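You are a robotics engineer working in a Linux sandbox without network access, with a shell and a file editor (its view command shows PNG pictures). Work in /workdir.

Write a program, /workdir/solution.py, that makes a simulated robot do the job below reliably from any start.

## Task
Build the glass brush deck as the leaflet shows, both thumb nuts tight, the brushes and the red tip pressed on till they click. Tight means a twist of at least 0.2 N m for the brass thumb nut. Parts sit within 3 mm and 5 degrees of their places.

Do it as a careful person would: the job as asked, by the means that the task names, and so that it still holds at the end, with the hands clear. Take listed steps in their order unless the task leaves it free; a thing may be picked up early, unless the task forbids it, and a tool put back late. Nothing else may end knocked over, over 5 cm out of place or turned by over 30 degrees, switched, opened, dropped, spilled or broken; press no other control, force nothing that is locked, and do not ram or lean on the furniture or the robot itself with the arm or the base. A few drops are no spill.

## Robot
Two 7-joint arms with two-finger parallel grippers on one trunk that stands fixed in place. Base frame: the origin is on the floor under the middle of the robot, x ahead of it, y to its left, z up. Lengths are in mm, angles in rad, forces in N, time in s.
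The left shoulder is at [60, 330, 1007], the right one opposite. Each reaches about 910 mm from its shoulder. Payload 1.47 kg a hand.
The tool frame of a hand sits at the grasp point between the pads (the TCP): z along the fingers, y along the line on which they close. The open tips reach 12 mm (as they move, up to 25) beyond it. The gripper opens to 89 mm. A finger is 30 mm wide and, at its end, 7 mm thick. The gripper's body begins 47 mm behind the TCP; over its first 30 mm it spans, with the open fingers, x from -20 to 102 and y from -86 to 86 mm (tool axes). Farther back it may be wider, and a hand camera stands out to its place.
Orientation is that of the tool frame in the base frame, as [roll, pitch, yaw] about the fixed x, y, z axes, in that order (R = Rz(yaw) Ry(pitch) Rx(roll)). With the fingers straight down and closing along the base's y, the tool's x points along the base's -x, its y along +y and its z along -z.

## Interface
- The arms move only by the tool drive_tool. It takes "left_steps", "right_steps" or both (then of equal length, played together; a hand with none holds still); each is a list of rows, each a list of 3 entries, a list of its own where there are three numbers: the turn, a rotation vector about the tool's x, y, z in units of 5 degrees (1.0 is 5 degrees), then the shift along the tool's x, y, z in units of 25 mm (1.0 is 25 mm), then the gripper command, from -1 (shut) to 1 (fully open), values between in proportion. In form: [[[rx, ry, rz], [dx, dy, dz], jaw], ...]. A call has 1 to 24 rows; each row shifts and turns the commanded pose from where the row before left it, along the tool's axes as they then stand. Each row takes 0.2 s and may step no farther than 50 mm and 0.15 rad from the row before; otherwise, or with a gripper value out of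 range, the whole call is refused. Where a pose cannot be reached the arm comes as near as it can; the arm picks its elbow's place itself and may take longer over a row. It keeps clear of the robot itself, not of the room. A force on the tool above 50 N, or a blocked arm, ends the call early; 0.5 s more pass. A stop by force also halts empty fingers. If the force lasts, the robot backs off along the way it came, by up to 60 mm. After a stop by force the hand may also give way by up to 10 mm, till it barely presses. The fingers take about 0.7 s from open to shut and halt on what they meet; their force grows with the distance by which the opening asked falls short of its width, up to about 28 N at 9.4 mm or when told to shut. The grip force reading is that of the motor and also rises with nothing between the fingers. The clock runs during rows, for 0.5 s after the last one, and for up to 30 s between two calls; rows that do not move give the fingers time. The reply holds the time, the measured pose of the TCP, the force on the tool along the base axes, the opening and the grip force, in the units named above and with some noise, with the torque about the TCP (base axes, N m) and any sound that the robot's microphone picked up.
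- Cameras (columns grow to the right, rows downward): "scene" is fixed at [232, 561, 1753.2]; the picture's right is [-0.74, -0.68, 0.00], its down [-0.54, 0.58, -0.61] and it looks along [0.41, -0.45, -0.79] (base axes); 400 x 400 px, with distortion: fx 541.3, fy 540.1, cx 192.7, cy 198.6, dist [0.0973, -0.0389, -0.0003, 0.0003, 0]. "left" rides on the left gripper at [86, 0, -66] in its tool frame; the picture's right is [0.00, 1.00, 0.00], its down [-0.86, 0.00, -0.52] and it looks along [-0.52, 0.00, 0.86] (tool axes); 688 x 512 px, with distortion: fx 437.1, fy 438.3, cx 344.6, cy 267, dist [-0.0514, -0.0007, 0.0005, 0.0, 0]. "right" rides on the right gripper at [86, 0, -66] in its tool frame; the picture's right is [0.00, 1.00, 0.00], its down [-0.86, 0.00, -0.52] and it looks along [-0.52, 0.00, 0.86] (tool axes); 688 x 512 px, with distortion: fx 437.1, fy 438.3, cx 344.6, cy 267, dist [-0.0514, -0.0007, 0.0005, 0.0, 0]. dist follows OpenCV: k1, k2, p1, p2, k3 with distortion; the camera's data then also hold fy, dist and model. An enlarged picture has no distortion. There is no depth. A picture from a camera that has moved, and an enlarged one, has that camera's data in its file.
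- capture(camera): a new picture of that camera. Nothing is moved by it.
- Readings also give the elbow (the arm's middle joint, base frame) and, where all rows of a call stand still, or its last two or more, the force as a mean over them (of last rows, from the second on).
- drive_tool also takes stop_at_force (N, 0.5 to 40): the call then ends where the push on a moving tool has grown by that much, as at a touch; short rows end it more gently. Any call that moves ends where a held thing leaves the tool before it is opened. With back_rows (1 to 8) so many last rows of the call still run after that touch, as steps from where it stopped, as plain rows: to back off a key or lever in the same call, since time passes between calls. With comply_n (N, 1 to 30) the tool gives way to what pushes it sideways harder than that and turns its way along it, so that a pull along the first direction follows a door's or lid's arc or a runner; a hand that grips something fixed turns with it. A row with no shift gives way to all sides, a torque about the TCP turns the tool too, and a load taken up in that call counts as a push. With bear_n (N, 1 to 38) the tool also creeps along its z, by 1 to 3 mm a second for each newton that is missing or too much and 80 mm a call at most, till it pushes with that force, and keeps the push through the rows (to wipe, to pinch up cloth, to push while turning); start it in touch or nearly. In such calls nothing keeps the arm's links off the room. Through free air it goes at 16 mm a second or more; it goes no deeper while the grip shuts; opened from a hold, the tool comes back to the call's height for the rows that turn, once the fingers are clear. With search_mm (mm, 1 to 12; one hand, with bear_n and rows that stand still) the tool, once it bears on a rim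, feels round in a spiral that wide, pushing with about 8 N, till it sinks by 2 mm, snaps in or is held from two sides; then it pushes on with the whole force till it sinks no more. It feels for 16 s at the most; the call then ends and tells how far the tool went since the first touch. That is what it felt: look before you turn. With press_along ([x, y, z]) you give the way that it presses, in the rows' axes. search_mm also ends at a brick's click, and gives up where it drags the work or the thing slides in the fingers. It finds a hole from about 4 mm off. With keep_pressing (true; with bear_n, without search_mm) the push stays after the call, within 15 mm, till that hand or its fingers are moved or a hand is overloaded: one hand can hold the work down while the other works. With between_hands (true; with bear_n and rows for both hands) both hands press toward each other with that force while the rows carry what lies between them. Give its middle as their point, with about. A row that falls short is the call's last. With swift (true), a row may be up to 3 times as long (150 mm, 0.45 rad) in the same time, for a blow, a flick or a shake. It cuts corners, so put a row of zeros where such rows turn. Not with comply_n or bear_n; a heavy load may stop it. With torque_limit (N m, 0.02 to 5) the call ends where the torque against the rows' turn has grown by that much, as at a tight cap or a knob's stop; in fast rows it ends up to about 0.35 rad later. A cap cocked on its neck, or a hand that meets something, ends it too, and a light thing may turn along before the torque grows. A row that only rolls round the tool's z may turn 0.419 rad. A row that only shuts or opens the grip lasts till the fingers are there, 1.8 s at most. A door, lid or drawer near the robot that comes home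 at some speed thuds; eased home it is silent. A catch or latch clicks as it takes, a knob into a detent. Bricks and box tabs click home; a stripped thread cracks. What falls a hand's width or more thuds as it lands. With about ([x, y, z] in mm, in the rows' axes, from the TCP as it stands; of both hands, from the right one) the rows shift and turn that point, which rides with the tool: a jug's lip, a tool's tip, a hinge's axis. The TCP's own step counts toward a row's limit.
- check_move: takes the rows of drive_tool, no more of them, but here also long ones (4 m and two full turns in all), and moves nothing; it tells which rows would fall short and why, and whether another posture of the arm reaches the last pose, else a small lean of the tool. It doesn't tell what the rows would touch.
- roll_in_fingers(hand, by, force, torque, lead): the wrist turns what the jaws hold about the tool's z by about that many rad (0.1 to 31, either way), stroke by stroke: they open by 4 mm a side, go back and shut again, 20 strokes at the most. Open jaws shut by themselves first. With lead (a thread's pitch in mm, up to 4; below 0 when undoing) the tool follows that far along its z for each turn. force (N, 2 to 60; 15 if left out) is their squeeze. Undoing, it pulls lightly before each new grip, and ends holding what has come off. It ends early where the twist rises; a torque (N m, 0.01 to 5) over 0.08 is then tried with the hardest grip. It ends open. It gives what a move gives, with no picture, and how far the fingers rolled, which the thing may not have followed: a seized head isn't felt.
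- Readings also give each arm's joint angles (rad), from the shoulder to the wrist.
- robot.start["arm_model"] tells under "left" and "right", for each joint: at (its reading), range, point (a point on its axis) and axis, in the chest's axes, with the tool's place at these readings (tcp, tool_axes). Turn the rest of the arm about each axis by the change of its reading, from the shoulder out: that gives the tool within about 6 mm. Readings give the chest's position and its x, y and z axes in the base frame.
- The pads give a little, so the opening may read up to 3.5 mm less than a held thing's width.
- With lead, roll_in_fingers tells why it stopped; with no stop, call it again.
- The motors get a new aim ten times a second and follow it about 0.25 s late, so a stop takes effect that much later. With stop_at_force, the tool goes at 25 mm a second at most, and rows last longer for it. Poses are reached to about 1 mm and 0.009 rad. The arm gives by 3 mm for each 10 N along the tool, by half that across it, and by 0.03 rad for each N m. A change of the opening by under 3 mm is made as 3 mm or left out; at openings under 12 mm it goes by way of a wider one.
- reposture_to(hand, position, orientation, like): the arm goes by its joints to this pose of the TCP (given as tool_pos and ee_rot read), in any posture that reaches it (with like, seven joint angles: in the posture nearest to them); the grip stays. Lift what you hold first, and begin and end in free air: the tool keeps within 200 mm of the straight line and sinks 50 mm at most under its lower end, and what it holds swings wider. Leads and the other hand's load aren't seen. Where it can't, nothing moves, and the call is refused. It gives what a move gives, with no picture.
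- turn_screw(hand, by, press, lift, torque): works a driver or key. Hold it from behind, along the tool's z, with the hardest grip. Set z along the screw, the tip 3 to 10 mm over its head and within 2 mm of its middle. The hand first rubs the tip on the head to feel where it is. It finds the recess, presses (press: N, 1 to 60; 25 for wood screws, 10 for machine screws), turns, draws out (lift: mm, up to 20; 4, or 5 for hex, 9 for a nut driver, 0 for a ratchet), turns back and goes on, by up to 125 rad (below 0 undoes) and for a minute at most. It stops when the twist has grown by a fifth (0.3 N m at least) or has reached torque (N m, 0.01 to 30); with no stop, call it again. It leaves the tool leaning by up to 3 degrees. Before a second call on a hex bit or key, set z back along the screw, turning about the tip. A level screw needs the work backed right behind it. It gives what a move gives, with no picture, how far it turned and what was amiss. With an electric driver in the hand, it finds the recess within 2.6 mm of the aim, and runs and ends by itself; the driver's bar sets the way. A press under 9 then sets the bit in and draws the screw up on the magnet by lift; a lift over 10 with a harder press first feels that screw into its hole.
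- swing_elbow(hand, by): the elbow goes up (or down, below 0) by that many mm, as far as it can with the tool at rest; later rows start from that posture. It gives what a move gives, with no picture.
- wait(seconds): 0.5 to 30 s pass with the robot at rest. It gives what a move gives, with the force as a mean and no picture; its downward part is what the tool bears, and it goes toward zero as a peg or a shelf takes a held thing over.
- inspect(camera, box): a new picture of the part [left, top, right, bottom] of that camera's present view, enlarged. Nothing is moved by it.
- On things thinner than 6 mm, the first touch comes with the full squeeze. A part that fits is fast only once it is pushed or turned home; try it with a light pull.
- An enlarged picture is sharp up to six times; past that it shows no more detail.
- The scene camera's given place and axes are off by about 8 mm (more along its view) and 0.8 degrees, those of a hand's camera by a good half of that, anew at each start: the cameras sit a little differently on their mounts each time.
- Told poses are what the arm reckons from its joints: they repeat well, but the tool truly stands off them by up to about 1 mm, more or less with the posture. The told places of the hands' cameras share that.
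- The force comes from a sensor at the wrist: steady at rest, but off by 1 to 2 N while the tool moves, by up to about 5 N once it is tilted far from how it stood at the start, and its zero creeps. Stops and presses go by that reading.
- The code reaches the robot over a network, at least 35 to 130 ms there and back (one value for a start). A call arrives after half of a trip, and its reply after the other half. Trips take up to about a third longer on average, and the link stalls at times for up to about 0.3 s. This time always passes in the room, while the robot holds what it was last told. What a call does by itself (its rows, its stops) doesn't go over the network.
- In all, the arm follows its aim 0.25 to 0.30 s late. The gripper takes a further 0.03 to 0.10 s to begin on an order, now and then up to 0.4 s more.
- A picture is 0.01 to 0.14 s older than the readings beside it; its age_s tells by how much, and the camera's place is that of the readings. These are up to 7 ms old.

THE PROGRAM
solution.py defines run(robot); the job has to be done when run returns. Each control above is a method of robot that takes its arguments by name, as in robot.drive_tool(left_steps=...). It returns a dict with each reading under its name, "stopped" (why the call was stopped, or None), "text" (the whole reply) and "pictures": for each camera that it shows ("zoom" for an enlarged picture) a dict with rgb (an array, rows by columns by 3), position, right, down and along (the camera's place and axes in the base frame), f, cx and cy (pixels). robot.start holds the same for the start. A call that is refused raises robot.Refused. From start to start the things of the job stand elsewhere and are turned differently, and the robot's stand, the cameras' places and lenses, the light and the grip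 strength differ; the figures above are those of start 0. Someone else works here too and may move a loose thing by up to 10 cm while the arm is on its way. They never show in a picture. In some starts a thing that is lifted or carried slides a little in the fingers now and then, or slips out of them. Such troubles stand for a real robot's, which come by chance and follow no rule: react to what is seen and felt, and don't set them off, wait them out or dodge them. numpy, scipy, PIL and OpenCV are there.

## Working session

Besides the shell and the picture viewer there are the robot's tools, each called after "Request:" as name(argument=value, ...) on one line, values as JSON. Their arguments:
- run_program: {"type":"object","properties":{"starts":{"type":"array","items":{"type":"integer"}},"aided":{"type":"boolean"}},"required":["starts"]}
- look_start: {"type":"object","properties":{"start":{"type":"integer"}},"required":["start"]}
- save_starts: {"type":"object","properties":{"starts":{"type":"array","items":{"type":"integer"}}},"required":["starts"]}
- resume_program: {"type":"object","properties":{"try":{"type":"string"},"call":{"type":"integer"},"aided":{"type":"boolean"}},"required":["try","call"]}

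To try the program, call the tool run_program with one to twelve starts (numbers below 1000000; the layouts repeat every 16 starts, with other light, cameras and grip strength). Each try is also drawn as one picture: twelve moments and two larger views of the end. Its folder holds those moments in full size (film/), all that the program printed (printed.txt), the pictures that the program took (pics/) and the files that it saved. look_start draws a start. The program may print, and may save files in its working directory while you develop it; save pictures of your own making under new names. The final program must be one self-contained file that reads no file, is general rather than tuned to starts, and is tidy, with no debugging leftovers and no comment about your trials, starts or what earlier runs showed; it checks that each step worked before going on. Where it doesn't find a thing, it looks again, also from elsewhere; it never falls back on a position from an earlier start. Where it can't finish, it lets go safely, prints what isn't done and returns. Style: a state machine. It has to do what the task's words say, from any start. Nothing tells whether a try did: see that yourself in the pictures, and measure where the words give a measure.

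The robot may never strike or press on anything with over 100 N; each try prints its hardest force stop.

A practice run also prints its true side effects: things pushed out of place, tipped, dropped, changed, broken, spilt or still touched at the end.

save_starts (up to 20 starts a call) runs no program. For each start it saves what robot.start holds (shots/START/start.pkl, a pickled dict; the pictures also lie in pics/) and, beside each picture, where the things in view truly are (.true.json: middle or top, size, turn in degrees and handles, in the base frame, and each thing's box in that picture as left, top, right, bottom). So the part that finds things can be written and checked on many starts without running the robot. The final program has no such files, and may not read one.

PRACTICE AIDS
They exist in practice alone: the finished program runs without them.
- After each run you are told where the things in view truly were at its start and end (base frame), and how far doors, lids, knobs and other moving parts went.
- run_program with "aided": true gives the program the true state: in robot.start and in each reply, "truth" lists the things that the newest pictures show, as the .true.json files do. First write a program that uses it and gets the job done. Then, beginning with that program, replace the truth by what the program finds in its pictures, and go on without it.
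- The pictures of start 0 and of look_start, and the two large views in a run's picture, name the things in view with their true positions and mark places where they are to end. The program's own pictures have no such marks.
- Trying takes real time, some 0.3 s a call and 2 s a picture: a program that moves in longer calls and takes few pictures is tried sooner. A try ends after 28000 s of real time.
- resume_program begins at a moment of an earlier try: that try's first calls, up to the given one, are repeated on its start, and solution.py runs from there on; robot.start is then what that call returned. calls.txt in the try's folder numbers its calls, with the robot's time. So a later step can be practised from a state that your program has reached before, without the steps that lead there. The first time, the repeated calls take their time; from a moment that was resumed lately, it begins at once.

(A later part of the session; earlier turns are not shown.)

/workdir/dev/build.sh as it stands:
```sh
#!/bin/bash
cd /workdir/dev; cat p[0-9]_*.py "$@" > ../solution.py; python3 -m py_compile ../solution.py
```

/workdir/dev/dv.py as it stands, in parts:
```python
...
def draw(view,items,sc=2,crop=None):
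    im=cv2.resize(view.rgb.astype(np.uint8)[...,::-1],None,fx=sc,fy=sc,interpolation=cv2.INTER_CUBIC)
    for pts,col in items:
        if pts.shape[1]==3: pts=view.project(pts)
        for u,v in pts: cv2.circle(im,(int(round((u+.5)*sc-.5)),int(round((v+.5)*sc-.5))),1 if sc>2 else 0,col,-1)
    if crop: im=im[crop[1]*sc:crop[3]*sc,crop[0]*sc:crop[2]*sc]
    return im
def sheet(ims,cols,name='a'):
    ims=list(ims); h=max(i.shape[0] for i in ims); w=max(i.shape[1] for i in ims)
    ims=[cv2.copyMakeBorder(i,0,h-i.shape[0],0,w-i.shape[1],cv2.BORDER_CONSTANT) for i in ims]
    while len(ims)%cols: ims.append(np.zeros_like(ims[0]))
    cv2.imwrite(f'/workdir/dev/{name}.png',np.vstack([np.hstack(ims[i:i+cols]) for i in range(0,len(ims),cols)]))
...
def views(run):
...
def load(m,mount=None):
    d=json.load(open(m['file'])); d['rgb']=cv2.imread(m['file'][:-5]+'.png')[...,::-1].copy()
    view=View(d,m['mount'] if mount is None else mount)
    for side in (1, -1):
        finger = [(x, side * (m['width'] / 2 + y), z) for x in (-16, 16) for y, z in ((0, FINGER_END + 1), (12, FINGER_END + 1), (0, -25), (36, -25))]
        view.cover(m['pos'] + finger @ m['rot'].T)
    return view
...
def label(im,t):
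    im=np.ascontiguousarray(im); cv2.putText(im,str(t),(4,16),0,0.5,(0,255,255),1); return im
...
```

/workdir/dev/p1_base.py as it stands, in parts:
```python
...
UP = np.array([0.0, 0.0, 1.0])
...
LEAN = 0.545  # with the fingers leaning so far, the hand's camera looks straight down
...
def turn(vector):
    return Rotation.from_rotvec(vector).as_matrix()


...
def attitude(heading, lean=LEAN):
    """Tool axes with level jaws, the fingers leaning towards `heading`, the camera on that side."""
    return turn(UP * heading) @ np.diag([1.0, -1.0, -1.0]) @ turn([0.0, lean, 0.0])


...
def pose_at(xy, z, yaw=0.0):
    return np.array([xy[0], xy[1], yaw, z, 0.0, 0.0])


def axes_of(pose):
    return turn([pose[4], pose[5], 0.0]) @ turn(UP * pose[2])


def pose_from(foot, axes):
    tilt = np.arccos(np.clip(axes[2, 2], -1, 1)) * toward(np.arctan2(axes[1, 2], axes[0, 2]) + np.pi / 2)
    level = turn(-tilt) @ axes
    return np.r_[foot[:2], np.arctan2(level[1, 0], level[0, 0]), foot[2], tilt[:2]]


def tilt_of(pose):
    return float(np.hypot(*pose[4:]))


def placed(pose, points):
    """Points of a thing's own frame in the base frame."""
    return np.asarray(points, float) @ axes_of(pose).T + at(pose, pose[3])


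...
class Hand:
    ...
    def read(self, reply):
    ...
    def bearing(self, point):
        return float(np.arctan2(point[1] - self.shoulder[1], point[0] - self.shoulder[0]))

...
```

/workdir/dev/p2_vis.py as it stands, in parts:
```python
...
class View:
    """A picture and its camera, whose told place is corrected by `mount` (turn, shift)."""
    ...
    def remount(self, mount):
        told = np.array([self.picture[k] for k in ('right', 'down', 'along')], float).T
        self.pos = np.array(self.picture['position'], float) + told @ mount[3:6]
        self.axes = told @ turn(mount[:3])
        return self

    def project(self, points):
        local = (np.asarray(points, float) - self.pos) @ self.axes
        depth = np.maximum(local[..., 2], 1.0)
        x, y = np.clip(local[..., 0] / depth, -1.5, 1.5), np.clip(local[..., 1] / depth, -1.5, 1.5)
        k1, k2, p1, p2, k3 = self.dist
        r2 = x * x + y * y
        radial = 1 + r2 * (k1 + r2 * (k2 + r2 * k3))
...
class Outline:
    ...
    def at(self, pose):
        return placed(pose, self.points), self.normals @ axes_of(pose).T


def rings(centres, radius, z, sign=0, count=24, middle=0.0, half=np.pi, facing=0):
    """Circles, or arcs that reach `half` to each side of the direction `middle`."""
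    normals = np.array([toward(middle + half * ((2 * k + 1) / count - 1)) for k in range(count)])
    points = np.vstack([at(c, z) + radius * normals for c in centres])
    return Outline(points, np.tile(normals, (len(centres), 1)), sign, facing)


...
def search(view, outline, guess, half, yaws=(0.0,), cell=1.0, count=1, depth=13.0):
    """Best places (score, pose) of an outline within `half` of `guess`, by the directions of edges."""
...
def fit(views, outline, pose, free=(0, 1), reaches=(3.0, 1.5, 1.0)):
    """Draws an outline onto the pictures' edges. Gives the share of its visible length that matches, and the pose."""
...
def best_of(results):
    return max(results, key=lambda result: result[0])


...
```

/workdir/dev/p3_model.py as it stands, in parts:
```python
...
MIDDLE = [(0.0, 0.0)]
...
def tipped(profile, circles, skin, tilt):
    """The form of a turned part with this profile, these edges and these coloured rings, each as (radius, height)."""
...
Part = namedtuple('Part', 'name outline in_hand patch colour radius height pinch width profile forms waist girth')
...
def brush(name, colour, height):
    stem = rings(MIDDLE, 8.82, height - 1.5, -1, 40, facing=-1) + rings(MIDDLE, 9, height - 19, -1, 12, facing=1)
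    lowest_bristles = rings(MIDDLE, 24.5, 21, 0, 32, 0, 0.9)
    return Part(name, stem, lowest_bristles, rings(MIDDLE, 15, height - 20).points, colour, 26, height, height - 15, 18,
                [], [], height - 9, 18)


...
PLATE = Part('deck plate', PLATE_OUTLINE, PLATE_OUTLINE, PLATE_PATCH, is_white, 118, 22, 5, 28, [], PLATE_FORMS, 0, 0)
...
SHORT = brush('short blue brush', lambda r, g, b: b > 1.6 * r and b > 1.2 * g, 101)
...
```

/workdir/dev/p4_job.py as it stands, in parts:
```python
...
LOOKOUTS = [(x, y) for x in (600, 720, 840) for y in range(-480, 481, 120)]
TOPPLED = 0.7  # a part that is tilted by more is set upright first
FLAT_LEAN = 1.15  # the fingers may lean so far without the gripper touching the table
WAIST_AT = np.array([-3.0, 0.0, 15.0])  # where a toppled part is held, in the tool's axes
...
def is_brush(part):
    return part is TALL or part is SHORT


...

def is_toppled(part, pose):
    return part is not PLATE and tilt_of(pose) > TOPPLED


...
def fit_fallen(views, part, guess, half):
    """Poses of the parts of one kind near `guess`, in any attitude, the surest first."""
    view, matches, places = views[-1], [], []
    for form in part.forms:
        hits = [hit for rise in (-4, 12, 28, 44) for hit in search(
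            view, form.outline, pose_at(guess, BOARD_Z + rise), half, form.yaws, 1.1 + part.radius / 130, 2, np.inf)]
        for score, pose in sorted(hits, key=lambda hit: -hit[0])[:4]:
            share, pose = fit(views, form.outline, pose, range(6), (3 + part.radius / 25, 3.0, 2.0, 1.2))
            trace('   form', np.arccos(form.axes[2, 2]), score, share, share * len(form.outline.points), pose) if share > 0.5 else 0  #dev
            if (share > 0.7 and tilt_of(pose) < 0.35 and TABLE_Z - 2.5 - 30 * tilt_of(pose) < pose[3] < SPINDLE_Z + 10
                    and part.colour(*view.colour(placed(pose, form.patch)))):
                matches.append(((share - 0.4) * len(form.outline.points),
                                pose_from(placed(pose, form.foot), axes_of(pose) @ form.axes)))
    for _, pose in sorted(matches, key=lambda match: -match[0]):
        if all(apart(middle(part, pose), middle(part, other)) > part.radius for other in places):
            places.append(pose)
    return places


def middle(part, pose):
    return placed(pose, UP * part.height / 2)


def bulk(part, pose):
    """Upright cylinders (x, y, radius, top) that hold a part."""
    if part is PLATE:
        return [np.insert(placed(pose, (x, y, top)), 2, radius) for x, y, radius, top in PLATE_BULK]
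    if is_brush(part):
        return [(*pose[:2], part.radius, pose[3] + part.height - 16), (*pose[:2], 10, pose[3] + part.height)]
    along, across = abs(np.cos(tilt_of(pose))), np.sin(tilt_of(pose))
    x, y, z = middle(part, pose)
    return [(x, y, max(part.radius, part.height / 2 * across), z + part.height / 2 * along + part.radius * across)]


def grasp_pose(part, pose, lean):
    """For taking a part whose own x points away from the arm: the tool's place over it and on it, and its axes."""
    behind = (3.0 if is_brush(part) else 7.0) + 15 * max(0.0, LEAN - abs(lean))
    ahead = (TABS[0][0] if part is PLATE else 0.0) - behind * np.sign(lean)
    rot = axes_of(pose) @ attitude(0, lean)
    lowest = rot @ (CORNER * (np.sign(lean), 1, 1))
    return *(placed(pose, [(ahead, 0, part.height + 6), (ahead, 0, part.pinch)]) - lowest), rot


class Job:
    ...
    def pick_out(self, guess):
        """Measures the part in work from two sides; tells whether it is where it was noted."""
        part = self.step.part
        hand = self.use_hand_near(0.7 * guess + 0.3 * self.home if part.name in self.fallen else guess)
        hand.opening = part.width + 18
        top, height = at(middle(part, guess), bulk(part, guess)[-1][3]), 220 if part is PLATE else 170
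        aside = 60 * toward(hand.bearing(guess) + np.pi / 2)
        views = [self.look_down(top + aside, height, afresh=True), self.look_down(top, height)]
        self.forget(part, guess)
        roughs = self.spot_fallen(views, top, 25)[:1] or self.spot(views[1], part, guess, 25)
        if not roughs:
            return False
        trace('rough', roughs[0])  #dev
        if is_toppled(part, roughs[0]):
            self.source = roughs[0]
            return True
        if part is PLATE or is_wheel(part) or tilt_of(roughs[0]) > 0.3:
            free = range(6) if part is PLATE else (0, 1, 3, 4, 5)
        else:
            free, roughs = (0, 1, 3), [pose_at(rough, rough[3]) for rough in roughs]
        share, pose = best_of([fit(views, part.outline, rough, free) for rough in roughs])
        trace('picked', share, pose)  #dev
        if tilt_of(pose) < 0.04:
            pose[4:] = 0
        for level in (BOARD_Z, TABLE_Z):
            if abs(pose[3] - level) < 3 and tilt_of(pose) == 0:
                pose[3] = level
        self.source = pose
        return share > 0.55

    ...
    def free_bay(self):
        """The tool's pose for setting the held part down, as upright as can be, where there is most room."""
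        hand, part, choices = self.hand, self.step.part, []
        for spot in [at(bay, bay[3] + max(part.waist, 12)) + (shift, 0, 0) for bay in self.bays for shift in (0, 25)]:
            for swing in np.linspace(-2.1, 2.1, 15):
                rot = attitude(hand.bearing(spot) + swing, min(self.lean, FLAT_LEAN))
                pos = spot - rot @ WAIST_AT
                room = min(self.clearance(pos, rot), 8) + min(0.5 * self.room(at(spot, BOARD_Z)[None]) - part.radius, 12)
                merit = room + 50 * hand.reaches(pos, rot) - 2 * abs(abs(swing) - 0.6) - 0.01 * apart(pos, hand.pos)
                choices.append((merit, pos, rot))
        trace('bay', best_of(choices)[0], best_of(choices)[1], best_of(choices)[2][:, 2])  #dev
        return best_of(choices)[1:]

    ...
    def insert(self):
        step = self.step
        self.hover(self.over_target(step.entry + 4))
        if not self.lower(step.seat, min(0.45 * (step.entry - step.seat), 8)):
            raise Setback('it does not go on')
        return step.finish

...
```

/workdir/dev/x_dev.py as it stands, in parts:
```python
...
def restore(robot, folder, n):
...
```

View /workdir/runs/058_start56/film.png

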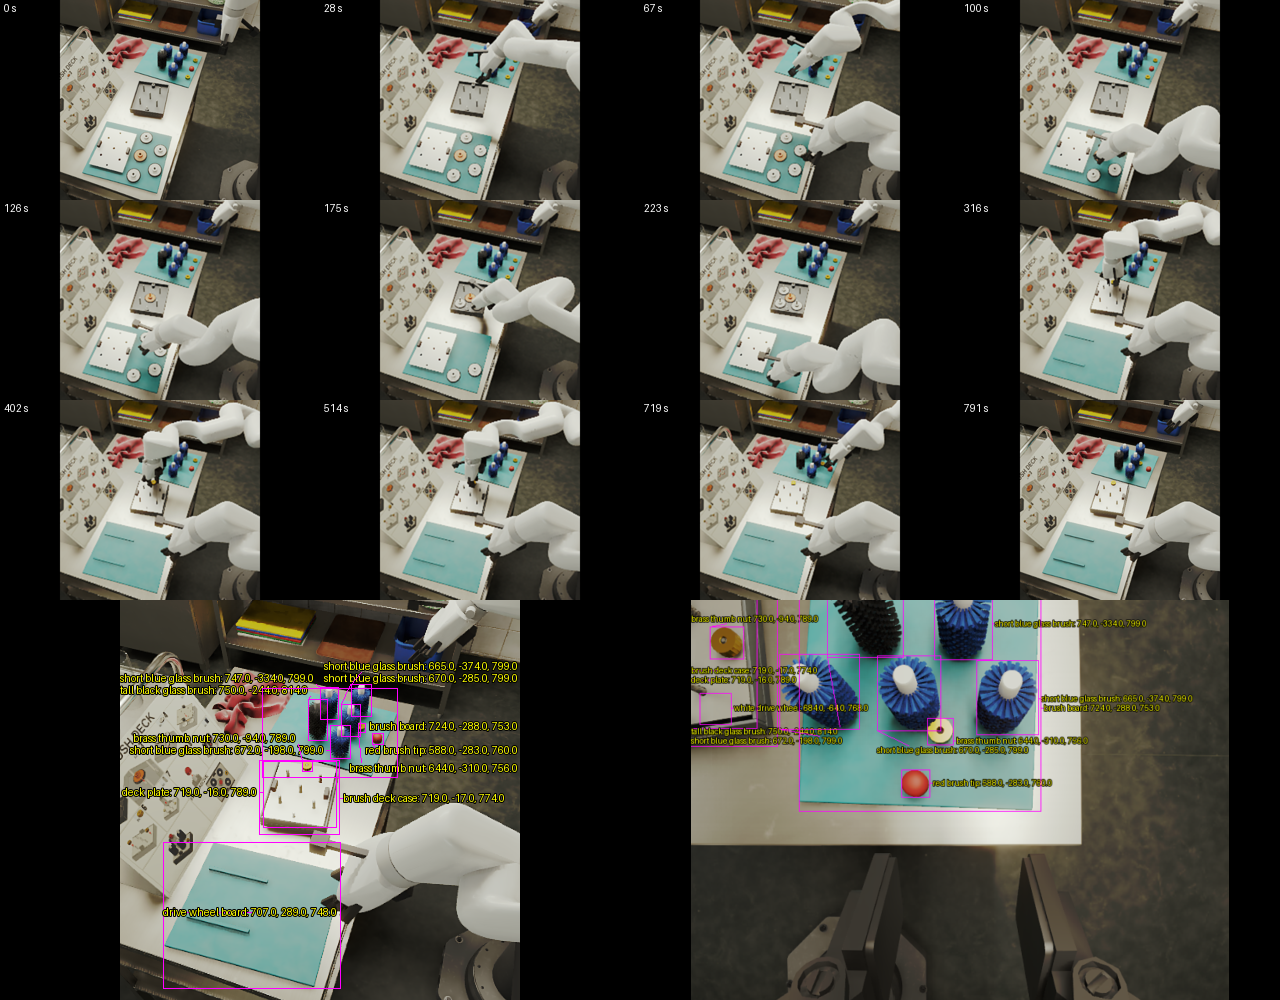

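View /workdir/runs/058_start55/film.png

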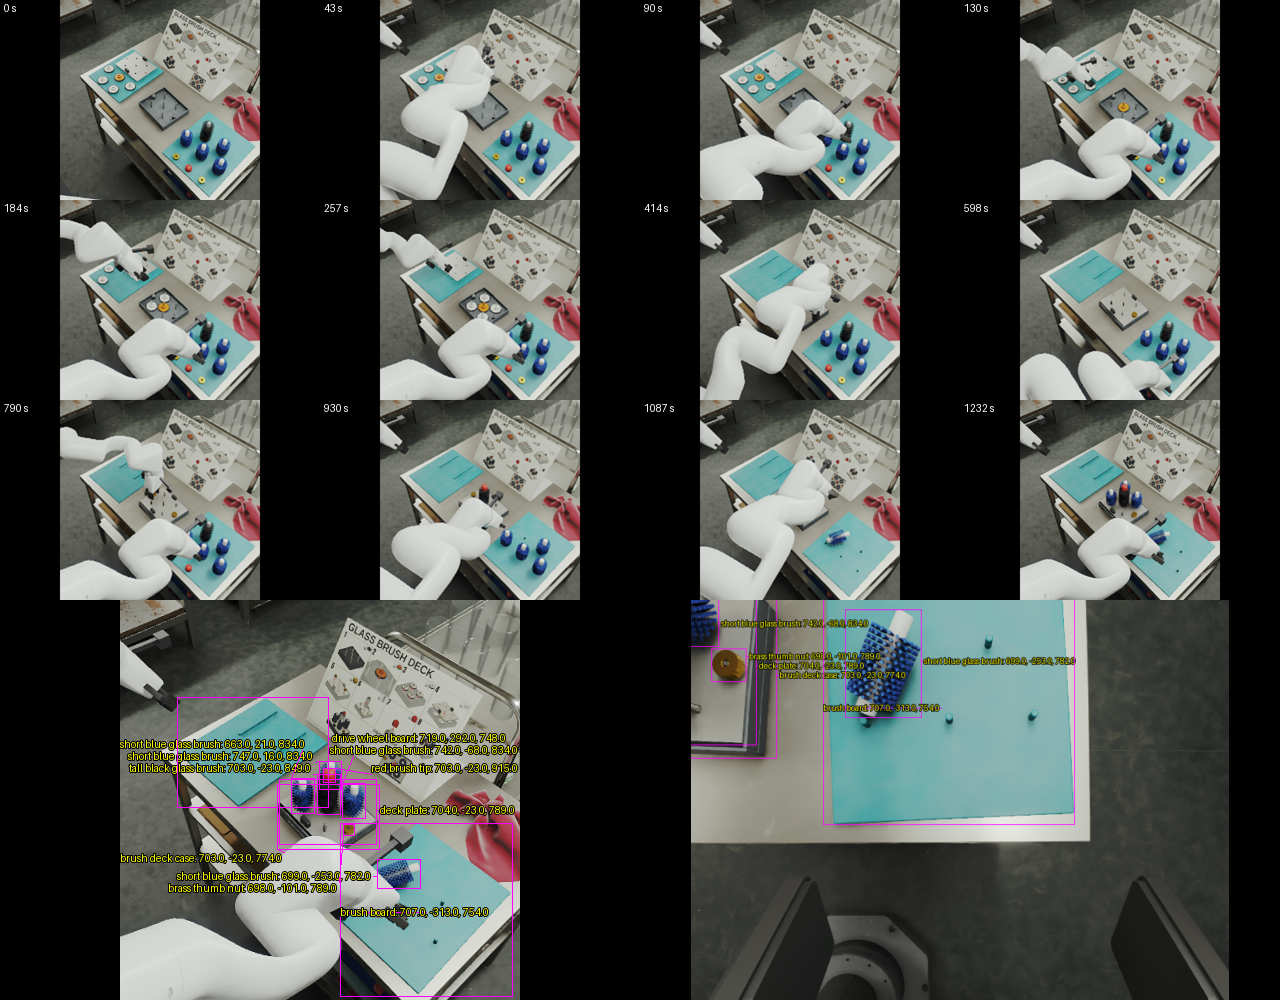

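```bash
cd /workdir/dev; cat dv.py; cat x_drop.py; cat x23.py; grep -a -n 'SETBACK' ../runs/058_start55/log.txt; grep -a '^[0-9]* #\(4[6-9][0-9]\|50[0-9]\) ' ../runs/058_start55/log.txt | cut -c1-170 | grep -v '  spot\|\] case'
```

```text
import sys,glob,json,os
sys.path.insert(0,'/workdir/dev')
for _f in sorted(glob.glob('/workdir/dev/p[0-9]_*.py')): pass
exec(compile(''.join(open(f).read() for f in sorted(glob.glob('/workdir/dev/p[0-9]_*.py'))),'core','exec'))
np.set_printoptions(suppress=True,precision=2,linewidth=170)
def pics(run,kind=None):
    out=[]
    for f in sorted(glob.glob(f'/workdir/runs/{run}*/pics/*.json')):
        b=os.path.basename(f)
        if b.startswith('000') or 'true' in b or (kind and kind not in b): continue
        d=json.load(open(f)); d['rgb']=cv2.imread(f[:-5]+'.png')[...,::-1].copy(); d['name']=b[:-5]; out.append(d)
    return out
def truth(s):
    return [(t['name'],np.array(t['centre']),np.radians(t['yaw']+90)) for t in json.load(open(f'/workdir/shots/{s}/pics/000_scene.true.json'))['things']]
def draw(view,items,sc=2,crop=None):
    im=cv2.resize(view.rgb.astype(np.uint8)[...,::-1],None,fx=sc,fy=sc,interpolation=cv2.INTER_CUBIC)
    for pts,col in items:
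        if pts.shape[1]==3: pts=view.project(pts)
        for u,v in pts: cv2.circle(im,(int(round((u+.5)*sc-.5)),int(round((v+.5)*sc-.5))),1 if sc>2 else 0,col,-1)
    if crop: im=im[crop[1]*sc:crop[3]*sc,crop[0]*sc:crop[2]*sc]
    return im
def sheet(ims,cols,name='a'):
    ims=list(ims); h=max(i.shape[0] for i in ims); w=max(i.shape[1] for i in ims)
    ims=[cv2.copyMakeBorder(i,0,h-i.shape[0],0,w-i.shape[1],cv2.BORDER_CONSTANT) for i in ims]
    while len(ims)%cols: ims.append(np.zeros_like(ims[0]))
    cv2.imwrite(f'/workdir/dev/{name}.png',np.vstack([np.hstack(ims[i:i+cols]) for i in range(0,len(ims),cols)]))
import pickle
def views(run):
    d=glob.glob(f'/workdir/runs/{run}*')[0]
    meta=pickle.load(open(d+'/views.pkl','rb'))
    fs=[f for f in sorted(glob.glob(d+'/pics/*.json')) if not os.path.basename(f).startswith('000') and 'true' not in f]
    fs=fs[len(fs)-len(meta):]
    out=[]
    for m,f in zip(meta,fs):
        m=dict(m); m['file']=f; out.append(m)
    return out
def load(m,mount=None):
    d=json.load(open(m['file'])); d['rgb']=cv2.imread(m['file'][:-5]+'.png')[...,::-1].copy()
    view=View(d,m['mount'] if mount is None else mount)
    for side in (1, -1):
        finger = [(x, side * (m['width'] / 2 + y), z) for x in (-16, 16) for y, z in ((0, FINGER_END + 1), (12, FINGER_END + 1), (0, -25), (36, -25))]
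        view.cover(m['pos'] + finger @ m['rot'].T)
    return view
def trace(*a): pass
def label(im,t):
    im=np.ascontiguousarray(im); cv2.putText(im,str(t),(4,16),0,0.5,(0,255,255),1); return im
def small(v,t='',sc=0.6): return label(cv2.resize(v.rgb.astype(np.uint8)[...,::-1],None,fx=sc,fy=sc,interpolation=cv2.INTER_AREA),t)

def drops(robot, folder, call, plan, read=False):
    job = restore(robot, folder, call)
    if read: job.hand.read(robot.start)
    carry = job.carry; ends = {}
    def fake():
        if not plan: return carry()
        f, tilt, side = plan.pop(0); hand = job.hand
        level = max(job.step.entry, 808) + 14
        start = ends.setdefault('start', job.home); goal = job.over_target(level)
        hand.go(hand.pos + UP * (level + 5 - hand.held()[3]), step=25)
        mid = start + f * (goal - start); mid[3] = level; mid[4:] = 0; mid[2] = hand.bearing(mid); mid[0] += side
        if job.posts(): job.convey(mid)
        hand.bring(mid, step=25)
        if tilt > 2:
            b = hand.bearing(hand.pos); hand.go(hand.pos + UP * 60)
            hand.go(hand.pos, attitude(b, 1.2)); hand.go(hand.pos, hand.aim @ turn(UP * 1.5 * np.sign(hand.shoulder[1]))); hand.go(hand.pos, hand.aim @ turn(UP * 1.5 * np.sign(hand.shoulder[1])))
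            hand.go(hand.pos, turn(-(tilt - 1.745) * toward(b + np.pi / 2)) @ hand.aim)
        elif tilt: hand.go(hand.pos + UP * (0 if tilt > 0 else 20), attitude(hand.bearing(hand.pos), LEAN - tilt))
        trace('DROP', f, tilt, hand.held())
        hand.set_jaws(job.step.part.width + 20)
        if tilt > 2: hand.go(hand.pos + UP * 60); hand.swing_towards(hand.pos, attitude(hand.bearing(hand.pos))); hand.go(at(mid, 900))
        else: hand.go(hand.pos + UP * 30, attitude(hand.bearing(hand.pos)))
        job.setbacks = 0
        raise Setback('dropped')
    job.carry = fake
    adv = job.advance
    job.advance = lambda: (adv(), setattr(job, 'done', 14), None)[2]
    job.run()
def run(robot):
    drops(robot, '030_start25', 340, [(0.05, 0.9, 5), (0.1, 0.0, 15), (0.05, -0.7, 0), (0.8, 0, 0), (0.0, 0.7, 10)])
75:262 #179 [5carry] SETBACK it is not in the jaws as it should be
160:939 #412 [10carry] SETBACK it is not in the jaws as it should be
227:1134 #559 [13find] SETBACK none is to be seen
261:1228 #625 [13find] SETBACK none is to be seen
998 #462 [11grasp] hover 0.93 [-0.05 -0.12  0.    0.    0.    0.  ]
1001 #465 [11grasp] in hand 0.97 [0.98 0.17 0.   0.   0.   0.  ] 17.70
1008 #470 [11carry] in hand 0.97 [0.34 0.39 0.   0.   0.   0.  ] 17.70
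1012 #472 [11insert] lower [664.2   21.43   0.53 784.71   0.    -0.  ] 784 [-1.5 -0.1  3.9]
1014 #473 [11click] press 16 [665.79  22.74   0.53 784.53   0.01  -0.02] [-1.2  -0.06 13.57] 
1017 #474 [11click] press 24 [667.26  23.62   0.52 782.58   0.02  -0.04] [-0.19  0.73 22.09] snap
1020 #476 [11click] eased [663.95  22.03   0.53 782.41   0.    -0.  ] [-0.86  0.23  0.84]
1030 #484 [12find] rough [ 654.1  -402.77    0.    749.42    0.      0.  ]
1030 #484 [12find] picked 0.96 [ 654.04 -402.77    0.    747.86    0.      0.  ]
1032 #486 [12grasp] hover 0.93 [-0.12 -0.12  0.    0.    0.    0.  ]
1035 #489 [12grasp] in hand 0.94 [0.69 0.17 0.   0.   0.   0.  ] 17.10
1040 #492 [12carry] in hand 0.94 [-0.07  1.19  0.    0.    0.    0.  ] 17.10
1045 #495 [12insert] lower [743.19 -66.7    0.6  786.24   0.    -0.01] 784 [-0.8 -0.2  4.8]
1047 #496 [12click] press 16 [744.39 -65.77   0.6  785.97   0.01  -0.03] [-0.92  0.31 13.5 ] 
1050 #497 [12click] press 24 [746.17 -64.84   0.6  784.64   0.02  -0.04] [ 0.75  1.25 21.89] snap
1053 #499 [12click] eased [742.81 -66.4    0.59 784.32   0.    -0.01] [-1.13  0.61  0.71]
1060 #505 [13find] survey [ 600 -360]
1063 #507 [13find] survey [ 720 -360]
1065 #509 [13find] survey [ 600 -480]
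```

```bash
cd /workdir/dev; sed -n 150,172p ../runs/058_start55/log.txt | cut -c1-170; cat > t26.py <<'E'
from dv import *
V=views('058_start55')
c=np.array([699,-253,782.])
ims=[]
for m in V:
    if m['n']>412 and m['side']=='right':
        v=load(m); u=v.project(c)
        if 90<u[0]<600 and 90<u[1]<420 and len(ims)<8 and (m['n']<440 or m['n']>504):
            x,y=u.astype(int); im=cv2.resize(v.rgb.astype(np.uint8)[y-90:y+90,x-90:x+90,::-1],None,fx=2,fy=2,interpolation=cv2.INTER_CUBIC)
            ims.append(label(im,f"{m['n']} {(v.pos-c).round()}"))
sheet(ims,4)
E
python3 t26.py
```

```text
915 #393 [9insert] lower [702.91 -23.02   0.44 904.72   0.    -0.  ] 904 [-1.1 -0.3  4.3]
917 #394 [9click] press 16 [702.45 -22.78   0.44 904.23   0.01  -0.02] [-0.18 -0.38 13.27] 
920 #395 [9click] press 24 [703.   -23.11   0.44 903.31   0.02  -0.04] [ 1.4   0.19 22.27] snap
923 #397 [9click] eased [702.49 -23.3    0.44 903.16  -0.01   0.  ] [-2.48 -1.41  0.34]
931 #405 [10find]   spot short blue brush 1.00 [ 647.25 -226.99    0.    749.26    0.      0.  ] [ 44.5   69.96 141.98]
931 #405 [10find] rough [ 647.25 -226.99    0.    749.26    0.      0.  ]
931 #405 [10find] picked 0.95 [ 647.25 -226.97    0.    747.75    0.      0.  ]
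934 #408 [10grasp] hover 0.97 [ 0.49 -0.13  0.    0.    0.    0.  ]
938 #411 [10grasp] in hand 0.94 [1.28 0.18 0.   0.   0.   0.  ] 17.70
939 #412 [10carry] !! right [ 644.1 -228.1  936.7] 0.00 {'stopped': 'stopped in row 4 (right hand): the held thing left the tool; the commanded pose is now the measured o
939 #412 [10carry] SETBACK it is not in the jaws as it should be
944 #416 [10recover] case 0.66 [702.7  -23.28  -0.06   0.     0.     0.  ]
944 #416 [10recover] in place 0.00 [0. 0.] 0.00 [202.27 199.19 193.02]
946 #418 [10recover] case 0.70 [702.57 -23.2   -0.06   0.     0.     0.  ]
946 #418 [10recover] in place 0.00 [0. 0.] 0.00 [219.24 216.23 209.38]
947 #420 [10recover] case 0.75 [702.69 -23.23  -0.06   0.     0.     0.  ]
950 #422 [10recover] survey [ 644.1 -228.1] blue[ 650. -312.  754.] blue[ 654. -404.  746.] blue[ 730. -353.  754.]
955 #428 [10find]   spot short blue brush 1.00 [ 650.83 -314.66    0.    749.35    0.      0.  ] [ 45.52  77.42 147.58]
955 #428 [10find] rough [ 650.83 -314.66    0.    749.35    0.      0.  ]
955 #428 [10find] picked 0.96 [ 650.76 -314.7     0.    747.98    0.      0.  ]
957 #430 [10grasp] hover 0.97 [ 0.14 -0.12  0.    0.    0.    0.  ]
960 #433 [10grasp] in hand 0.97 [ 0.85 -0.03  0.    0.    0.    0.  ] 17.70
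967 #438 [10carry] in hand 0.97 [0.55 0.24 0.   0.   0.   0.  ] 17.70
```

View /workdir/dev/a.png

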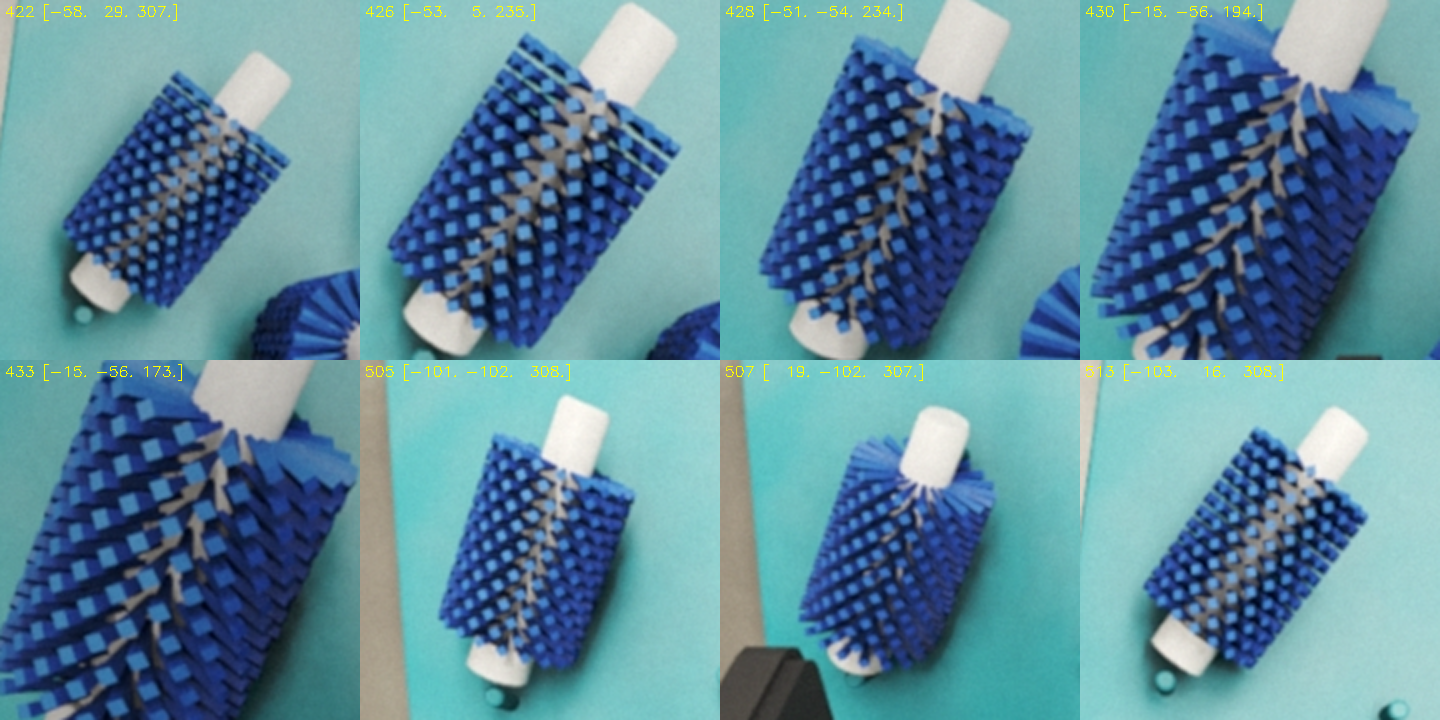

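```bash
cd /workdir/dev; cat > t27.py <<'E'
from dv import *
V=views('058_start55')
c=np.array([699,-253,782.])
vs=[load(m) for m in V if m['n'] in (422,426,428,505,507,513)]
for v in vs: v.rgb=cv2.morphologyEx(v.rgb,cv2.MORPH_OPEN,cv2.getStructuringElement(cv2.MORPH_ELLIPSE,(9,9)))
def mk(rf,zf,rb,zt,tilt,H=101):
    prof=[(rf,0),(rf,zf),(rb,zf),(rb,zt),(9,zt),(9,H)]
    return tipped(prof,[(rf,0),(rb,zf),(rb,zt),(9,H)],[(rb,30),(rb,50),(rb,70)],tilt)
f=mk(11.5,18,25,81.5,1.2)
hits=[h for rise in (-4,12) for h in search(vs[1],f.outline,pose_at(c,748+rise),30,f.yaws,1.3,2,np.inf)]
print(hits)
s,p=best_of(hits)
s,p=fit(vs[1:2]+vs[:1],f.outline,p,range(6),(5,3,2,1.2)); print(s,p)
for rf in (11,11.5,12,12.5):
  for zf in (16,18,20):
    for rb in (24.5,25,25.5,26):
        g=mk(rf,zf,rb,81.5,1.2); s,q=fit(vs[1:2]+vs[:1]+vs[5:],g.outline,p,range(6),(2,1.2)); print(rf,zf,rb,round(s,2),q.round(2)) if s>0.62 else 0
ims=[]
for v in vs:
    x,y=v.project(c).astype(int)
    ims.append(draw(v,[(placed(p,f.outline.points),(0,0,255))],2,(max(x-115,0),max(y-115,0),x+115,y+115)))
sheet(ims,3)
E
python3 t27.py
```

```text
[(0.6883678436279297, array([ 699.  , -253.  ,    5.76,  744.  ,    0.  ,    0.  ])), (0.35816454887390137, array([ 678.2 , -242.6 ,    5.76,  744.  ,    0.  ,    0.  ])), (0.631356418132782, array([ 693.8 , -250.4 ,    5.76,  760.  ,    0.  ,    0.  ])), (0.2795833647251129, array([ 679.5 , -241.3 ,    2.62,  760.  ,    0.  ,    0.  ]))]
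0.7054455445544554 [ 700.06 -248.98    5.82  747.61    0.09   -0.06]
11 16 24.5 0.63 [ 699.12 -250.46    5.8   749.      0.05   -0.05]
11 16 25 0.7 [ 699.65 -248.8     5.82  746.61    0.1    -0.05]
11 16 25.5 0.66 [ 701.66 -244.83    5.87  746.49    0.21   -0.11]
11 18 24.5 0.63 [ 699.14 -250.53    5.8   749.48    0.05   -0.05]
11 18 25 0.69 [ 699.64 -248.94    5.82  747.14    0.09   -0.05]
11 18 25.5 0.64 [ 701.69 -244.92    5.87  747.26    0.22   -0.11]
11 20 24.5 0.63 [ 699.19 -250.46    5.8   750.32    0.05   -0.05]
11 20 25 0.71 [ 699.68 -248.94    5.82  747.86    0.1    -0.05]
11 20 25.5 0.64 [ 701.53 -245.39    5.87  747.26    0.21   -0.1 ]
11.5 16 25 0.7 [ 699.93 -248.94    5.82  746.39    0.09   -0.06]
11.5 16 25.5 0.68 [ 701.84 -245.02    5.87  746.27    0.21   -0.11]
11.5 18 25 0.68 [ 699.99 -249.15    5.82  746.77    0.09   -0.06]
11.5 18 25.5 0.65 [ 701.85 -245.24    5.87  746.71    0.21   -0.11]
11.5 20 25 0.71 [ 699.92 -249.11    5.82  747.52    0.09   -0.06]
11.5 20 25.5 0.66 [ 701.7  -245.66    5.86  746.88    0.2    -0.1 ]
12 16 25 0.68 [ 700.31 -248.82    5.82  746.31    0.1    -0.06]
12 16 25.5 0.67 [ 702.1  -245.12    5.87  746.17    0.21   -0.11]
12 16 26 0.62 [ 703.24 -242.79    5.9   746.33    0.27   -0.14]
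12 18 25 0.67 [ 700.44 -248.95    5.82  746.69    0.1    -0.07]
12 18 25.5 0.65 [ 702.14 -245.27    5.87  746.72    0.21   -0.11]
12 20 25 0.7 [ 700.36 -248.84    5.83  747.49    0.1    -0.07]
12 20 25.5 0.67 [ 702.05 -245.56    5.87  747.02    0.2    -0.11]
12.5 16 25 0.66 [ 700.57 -249.04    5.82  746.03    0.1    -0.07]
12.5 16 25.5 0.67 [ 702.34 -245.16    5.88  746.11    0.21   -0.12]
12.5 18 25 0.65 [ 700.73 -249.1     5.82  746.47    0.1    -0.07]
12.5 18 25.5 0.64 [ 702.41 -245.28    5.88  746.71    0.21   -0.12]
12.5 20 25 0.65 [ 700.65 -248.9     5.83  747.33    0.1    -0.07]
12.5 20 25.5 0.67 [ 702.28 -245.46    5.88  747.29    0.21   -0.12]
```

View /workdir/dev/a.png

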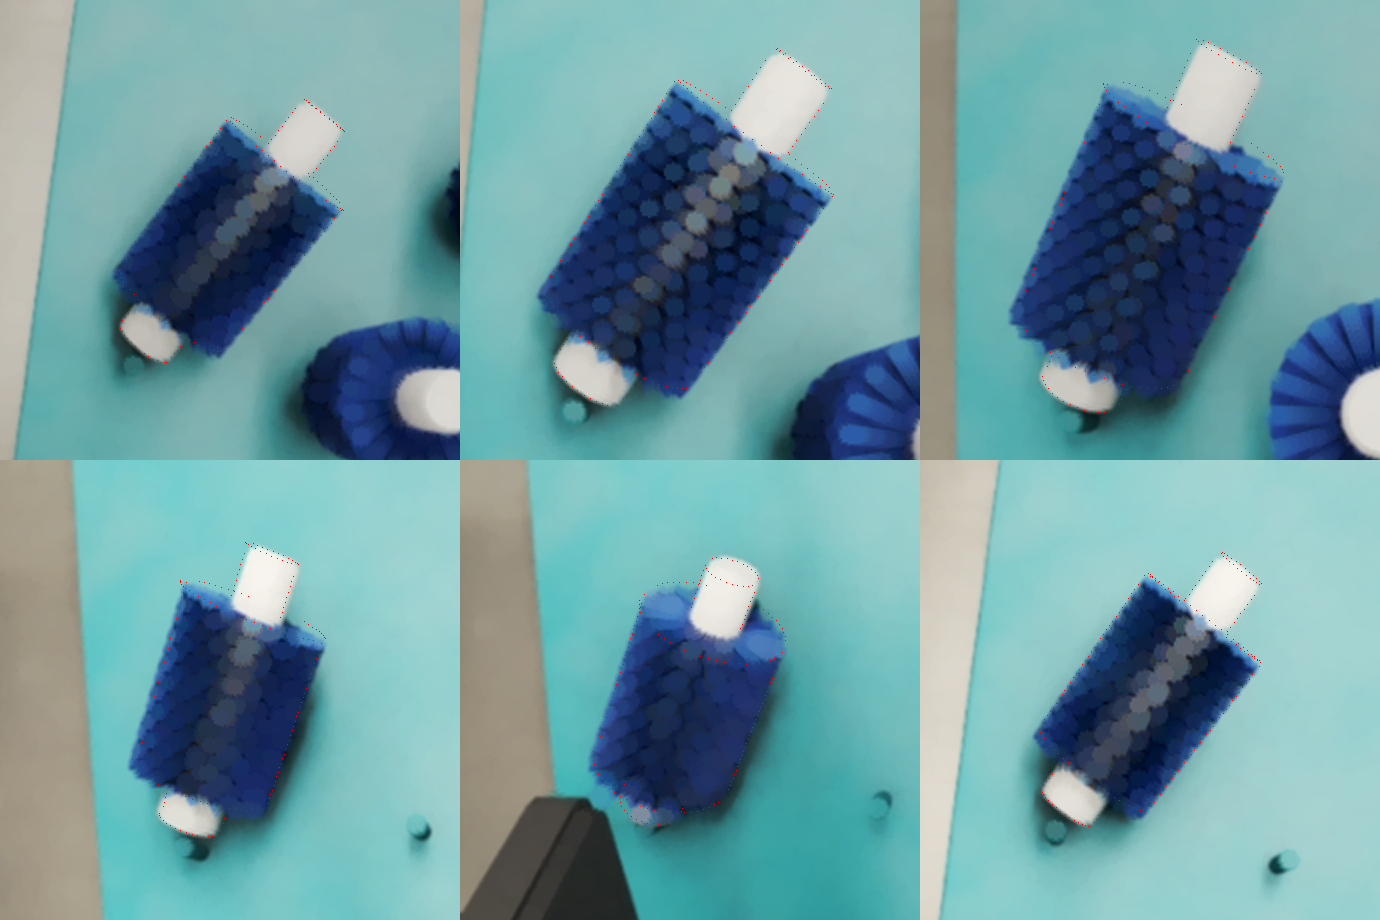

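```bash
cd /workdir/dev; cat > t27.py <<'E'
from dv import *
V=views('058_start55')
c=np.array([699,-253,782.])
vs=[load(m) for m in V if m['n'] in (422,426,428,505,507,513)]
for v in vs: v.rgb=cv2.morphologyEx(v.rgb,cv2.MORPH_OPEN,cv2.getStructuringElement(cv2.MORPH_ELLIPSE,(9,9)))
def mk(rf,zf,rb,zt,H,rs=9,tilt=1.2):
    prof=[(rf,0),(rf,zf),(rb,zf),(rb,zt),(rs,zt),(rs,H)]
    return tipped(prof,[(rf,0),(rb,zf),(rb,zt),(rs-0.5,H)],[(rb,30),(rb,50),(rb,70)],tilt)
p=np.array([ 700.06,-248.98,5.82,747.61,0.09,-0.06])
d=[11.5,18,25,81.5,101,9]
def ev(d,p):
    g=mk(*d); return fit(vs,g.outline,p,range(6),(2,1.2))
s,p=ev(d,p); print(s,p)
for it in range(2):
  for i,opts in ((3,(78,79,80,81)),(2,(24.5,25,25.5,26)),(1,(15,16,17,18,19,20)),(0,(11,11.5,12,12.5)),(4,(99,100,100.5,101)),(5,(8.8,9,9.3))):
    res=[]
    for o in opts:
        e=list(d); e[i]=o; s,q=ev(e,p); res.append((s,q,e))
    s,p,d=best_of(res); print(i,[round(r[0],3) for r in res],d,p)
g=mk(*d); P=pose_from(placed(p,g.foot),axes_of(p)@g.axes); print(P,tilt_of(P),placed(P,UP*50))
for pair in ([1,2],[0],[3],[4],[5]):
    s,q=fit([vs[i] for i in pair],g.outline,p,range(6),(4,3,2,1.2)); Q=pose_from(placed(q,g.foot),axes_of(q)@g.axes); print(pair,round(s,2),tilt_of(Q),placed(Q,UP*98)-placed(P,UP*98))
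E
python3 t27.py
```

```text
0.5417743324720069 [ 700.76 -246.89    5.84  748.08    0.16   -0.08]
3 [0.569, 0.594, 0.595, 0.556] [11.5, 18, 25, 80, 101, 9] [ 699.8  -245.78    5.85  748.75    0.19   -0.06]
2 [0.466, 0.624, 0.578, 0.505] [11.5, 18, 25, 80, 101, 9] [ 699.48 -245.71    5.85  748.83    0.19   -0.05]
1 [0.643, 0.626, 0.641, 0.626, 0.619, 0.626] [11.5, 15, 25, 80, 101, 9] [ 699.48 -245.75    5.84  747.3     0.19   -0.04]
0 [0.659, 0.643, 0.624, 0.603] [11, 15, 25, 80, 101, 9] [ 699.39 -245.66    5.85  747.35    0.19   -0.04]
4 [0.597, 0.631, 0.667, 0.658] [11, 15, 25, 80, 100.5, 9] [ 698.97 -245.49    5.85  747.71    0.19   -0.03]
5 [0.665, 0.666, 0.629] [11, 15, 25, 80, 100.5, 9] [ 698.88 -245.43    5.85  747.77    0.19   -0.03]
3 [0.627, 0.661, 0.664, 0.603] [11, 15, 25, 80, 100.5, 9] [ 698.83 -245.41    5.85  747.82    0.2    -0.03]
2 [0.511, 0.665, 0.607, 0.518] [11, 15, 25, 80, 100.5, 9] [ 698.81 -245.41    5.85  747.82    0.2    -0.03]
1 [0.666, 0.661, 0.657, 0.65, 0.646, 0.647] [11, 15, 25, 80, 100.5, 9] [ 698.82 -245.41    5.85  747.82    0.2    -0.03]
0 [0.668, 0.652, 0.634, 0.611] [11, 15, 25, 80, 100.5, 9] [ 698.82 -245.42    5.85  747.81    0.2    -0.03]
4 [0.599, 0.631, 0.668, 0.659] [11, 15, 25, 80, 100.5, 9] [ 698.82 -245.42    5.85  747.81    0.2    -0.03]
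5 [0.665, 0.668, 0.636] [11, 15, 25, 80, 100.5, 9] [ 698.82 -245.4     5.85  747.81    0.2    -0.03]
[ 655.84 -229.36   -0.3   768.03    0.61    1.11] 1.26435051022189 [ 697.63 -252.3   783.11]
[1, 2] 0.7 1.2371808815198633 [-0.58  0.09  1.27]
[0] 0.82 1.2650595391302202 [ 0.15  0.08 -0.88]
[3] 0.76 1.2986060108308233 [ 1.19  0.3  -1.84]
[4] 0.72 1.312659711677987 [ 0.2  -1.42  4.28]
[5] 0.78 1.2309050391807206 [-0.85  0.09  1.03]
```

```bash
cd /workdir/dev; python3 - <<'E'
def sub(f, pairs):
    s=open(f).read()
    for a,b in pairs:
        assert s.count(a)==1,(f,a,s.count(a))
        s=s.replace(a,b)
    open(f,'w').write(s)
sub('p2_vis.py',[
("""        told = np.array([self.picture[k] for k in ('right', 'down', 'along')], float).T
        self.pos = np.array(self.picture['position'], float) + told @ mount[3:6]
        self.axes = told @ turn(mount[:3])
        return self
""","""        told = np.array([self.picture[k] for k in ('right', 'down', 'along')], float).T
        self.mount = mount
        self.pos = np.array(self.picture['position'], float) + told @ mount[3:6]
        self.axes = told @ turn(mount[:3])
        return self

    def combed(self):
        \"\"\"The same view with the light gaps between bristles closed.\"\"\"
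        rgb = cv2.morphologyEx(self.rgb, cv2.MORPH_OPEN, cv2.getStructuringElement(cv2.MORPH_ELLIPSE, (9, 9)))
        return View({**self.picture, 'rgb': rgb}, self.mount, self.clear)
""")])
sub('p3_model.py',[
("""    return Part(name, stem, lowest_bristles, rings(MIDDLE, 15, height - 20).points, colour, 26, height, height - 15, 18,
                [], [], height - 9, 18)
""","""    crown = height - 21.5
    profile = [(11, 0), (11, 15), (25, 15), (25, crown), (9, crown), (9, height)]
    forms = [tipped(profile, [(11, 0), (25, 15), (25, crown), (8.5, height - 0.5)],
                    [(24, 30), (24, 60), (18, crown)], tilt) for tilt in (0, 0.5, 0.9, 1.25, np.pi / 2, 1.95)]
    return Part(name, stem, lowest_bristles, rings(MIDDLE, 15, height - 20).points, colour, 26, height, height - 15, 18,
                profile, forms, height - 3, 18)
""")])
sub('p4_job.py',[
("""    return part is not PLATE and tilt_of(pose) > TOPPLED
""","""    return part is not PLATE and tilt_of(pose) > (0.25 if is_brush(part) else 0.7)
"""),
("""TOPPLED = 0.7  # a part that is tilted by more is set upright first
""",""),
("""def is_toppled(part, pose):
""","""def is_toppled(part, pose):
    \"\"\"Whether a part has to be set upright before it can be taken to the case.\"\"\"
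"""),
("""    view, matches, places = views[-1], [], []
""","""    views, least = ([view.combed() for view in views], 0.6) if is_brush(part) else (views, 0.7)
    view, matches, places = views[-1], [], []
"""),
("(share > 0.7 and tilt_of","(share > least and tilt_of"),
("""        return [(*pose[:2], part.radius, pose[3] + part.height - 16), (*pose[:2], 10, pose[3] + part.height)]
""","""        slices = [(z, part.radius) for z in np.linspace(20, part.height - 16, 4)] + [(part.height, 10)]
        return [np.insert(placed(pose, UP * z) + UP * radius * across, 2, radius) for z, radius in slices]
"""),
("""    if is_brush(part):
        slices""","""    along, across = abs(np.cos(tilt_of(pose))), np.sin(tilt_of(pose))
    if is_brush(part):
        slices"""),
("""    along, across = abs(np.cos(tilt_of(pose))), np.sin(tilt_of(pose))
    x, y, z = middle""","""    x, y, z = middle"""),
("+ 15 * max(0.0, LEAN - abs(lean))","+ 15 * (LEAN - abs(lean))"),
("""        top, height = at(middle(part, guess), bulk(part, guess)[-1][3]), 220 if part is PLATE else 170
""","""        top = at(middle(part, guess), max(cylinder[3] for cylinder in bulk(part, guess)))
        height = 220 if part is PLATE or is_brush(part) and is_toppled(part, guess) else 170
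"""),
("""                rot = attitude(hand.bearing(spot) + swing, min(self.lean, FLAT_LEAN))
""","""                rot = attitude(hand.bearing(spot) + swing, self.lean if is_brush(part) else min(self.lean, FLAT_LEAN))
"""),
])
E
cat > t28.py <<'E'
from dv import *
import time
def trace(*a): print('   ',*[f'{x:.2f}' if isinstance(x,float) else x for x in a]) if VERB else 0
import dv; VERB=0; dv.trace=trace
V=views('058_start55')
for m in V:
    if m['n'] in (414,416,418,420,422,426,428,505,507,509,511,513,515,517,519,521,523,525,527):
        v=load(m); t=time.time()
        r=fit_fallen([v],SHORT,v.pos,73)
        print(m['n'],v.pos.round(),round(time.time()-t,1),[(middle(SHORT,p).round(),round(tilt_of(p),2)) for p in r])
E
python3 t28.py
```

```text
416 [ 743.   20. 1065.] 8.9 []
418 [ 744.   19. 1107.] 8.5 []
420 [ 699.  -20. 1099.] 8.7 []
422 [ 641. -224. 1089.] 9.0 [(array([ 698., -252.,  783.]), 1.26)]
426 [ 646. -248. 1017.] 8.7 [(array([ 698., -252.,  783.]), 1.25)]
428 [ 648. -307. 1016.] 8.9 [(array([ 699., -253.,  783.]), 1.29)]
505 [ 598. -355. 1090.] 8.3 []
507 [ 718. -355. 1089.] 8.5 []
509 [ 599. -476. 1089.] 9.1 []
511 [ 718. -476. 1089.] 8.2 []
513 [ 596. -237. 1090.] 8.8 []
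515 [ 717. -237. 1089.] 8.5 [(array([ 698., -252.,  783.]), 1.24)]
517 [ 838. -355. 1090.] 8.6 []
519 [ 839. -475. 1089.] 9.3 []
521 [ 836. -236. 1090.] 8.2 []
523 [ 595. -118. 1089.] 7.2 []
525 [ 717. -116. 1089.] 8.5 []
527 [ 829. -119. 1089.] 9.0 []
```

```bash
cd /workdir/dev; python3 - <<'E'
s=open('p4_job.py').read()
s=s.replace("""    view, matches, places = views[-1], [], []
""","""    view, size, matches, places = views[-1], max(part.radius, part.height), [], []
""").replace("1.1 + part.radius / 130","1.1 + size / 130").replace("(3 + part.radius / 25, 3.0","(3 + size / 25, 3.0")
open('p4_job.py','w').write(s)
E
python3 t28.py | grep array
python3 -c "
import pickle
for r in ('55','56'):
    S=pickle.load(open(f'/workdir/runs/058_start{r}/snaps.pkl','rb')); print([(k,v['state'],v['done']) for k,v in S.items() if (r=='55' and 400<k<430) or (r=='56' and 250<k<280)])
"
cat > x26.py <<'E'
def run(robot):
    job = restore(robot, '058_start56', 255)
    adv = job.advance
    job.advance = lambda: (adv(), setattr(job, 'done', 14), None)[2] if job.done >= 7 else adv()
    job.run()
E
./build.sh x_dev.py x26.py
```

```text
422 [ 641. -224. 1089.] 6.4 [(array([ 698., -252.,  783.]), 1.26)]
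426 [ 646. -248. 1017.] 5.8 [(array([ 698., -252.,  783.]), 1.25)]
428 [ 648. -307. 1016.] 5.9 [(array([ 699., -253.,  783.]), 1.29)]
515 [ 717. -237. 1089.] 6.1 [(array([ 699., -252.,  783.]), 1.24)]
[(405, 'grasp', 10), (411, 'carry', 10), (412, 'recover', 10), (422, 'find', 10), (428, 'grasp', 10)]
[(255, 'find', 7), (269, 'grasp', 7), (278, 'recover', 7)]
```

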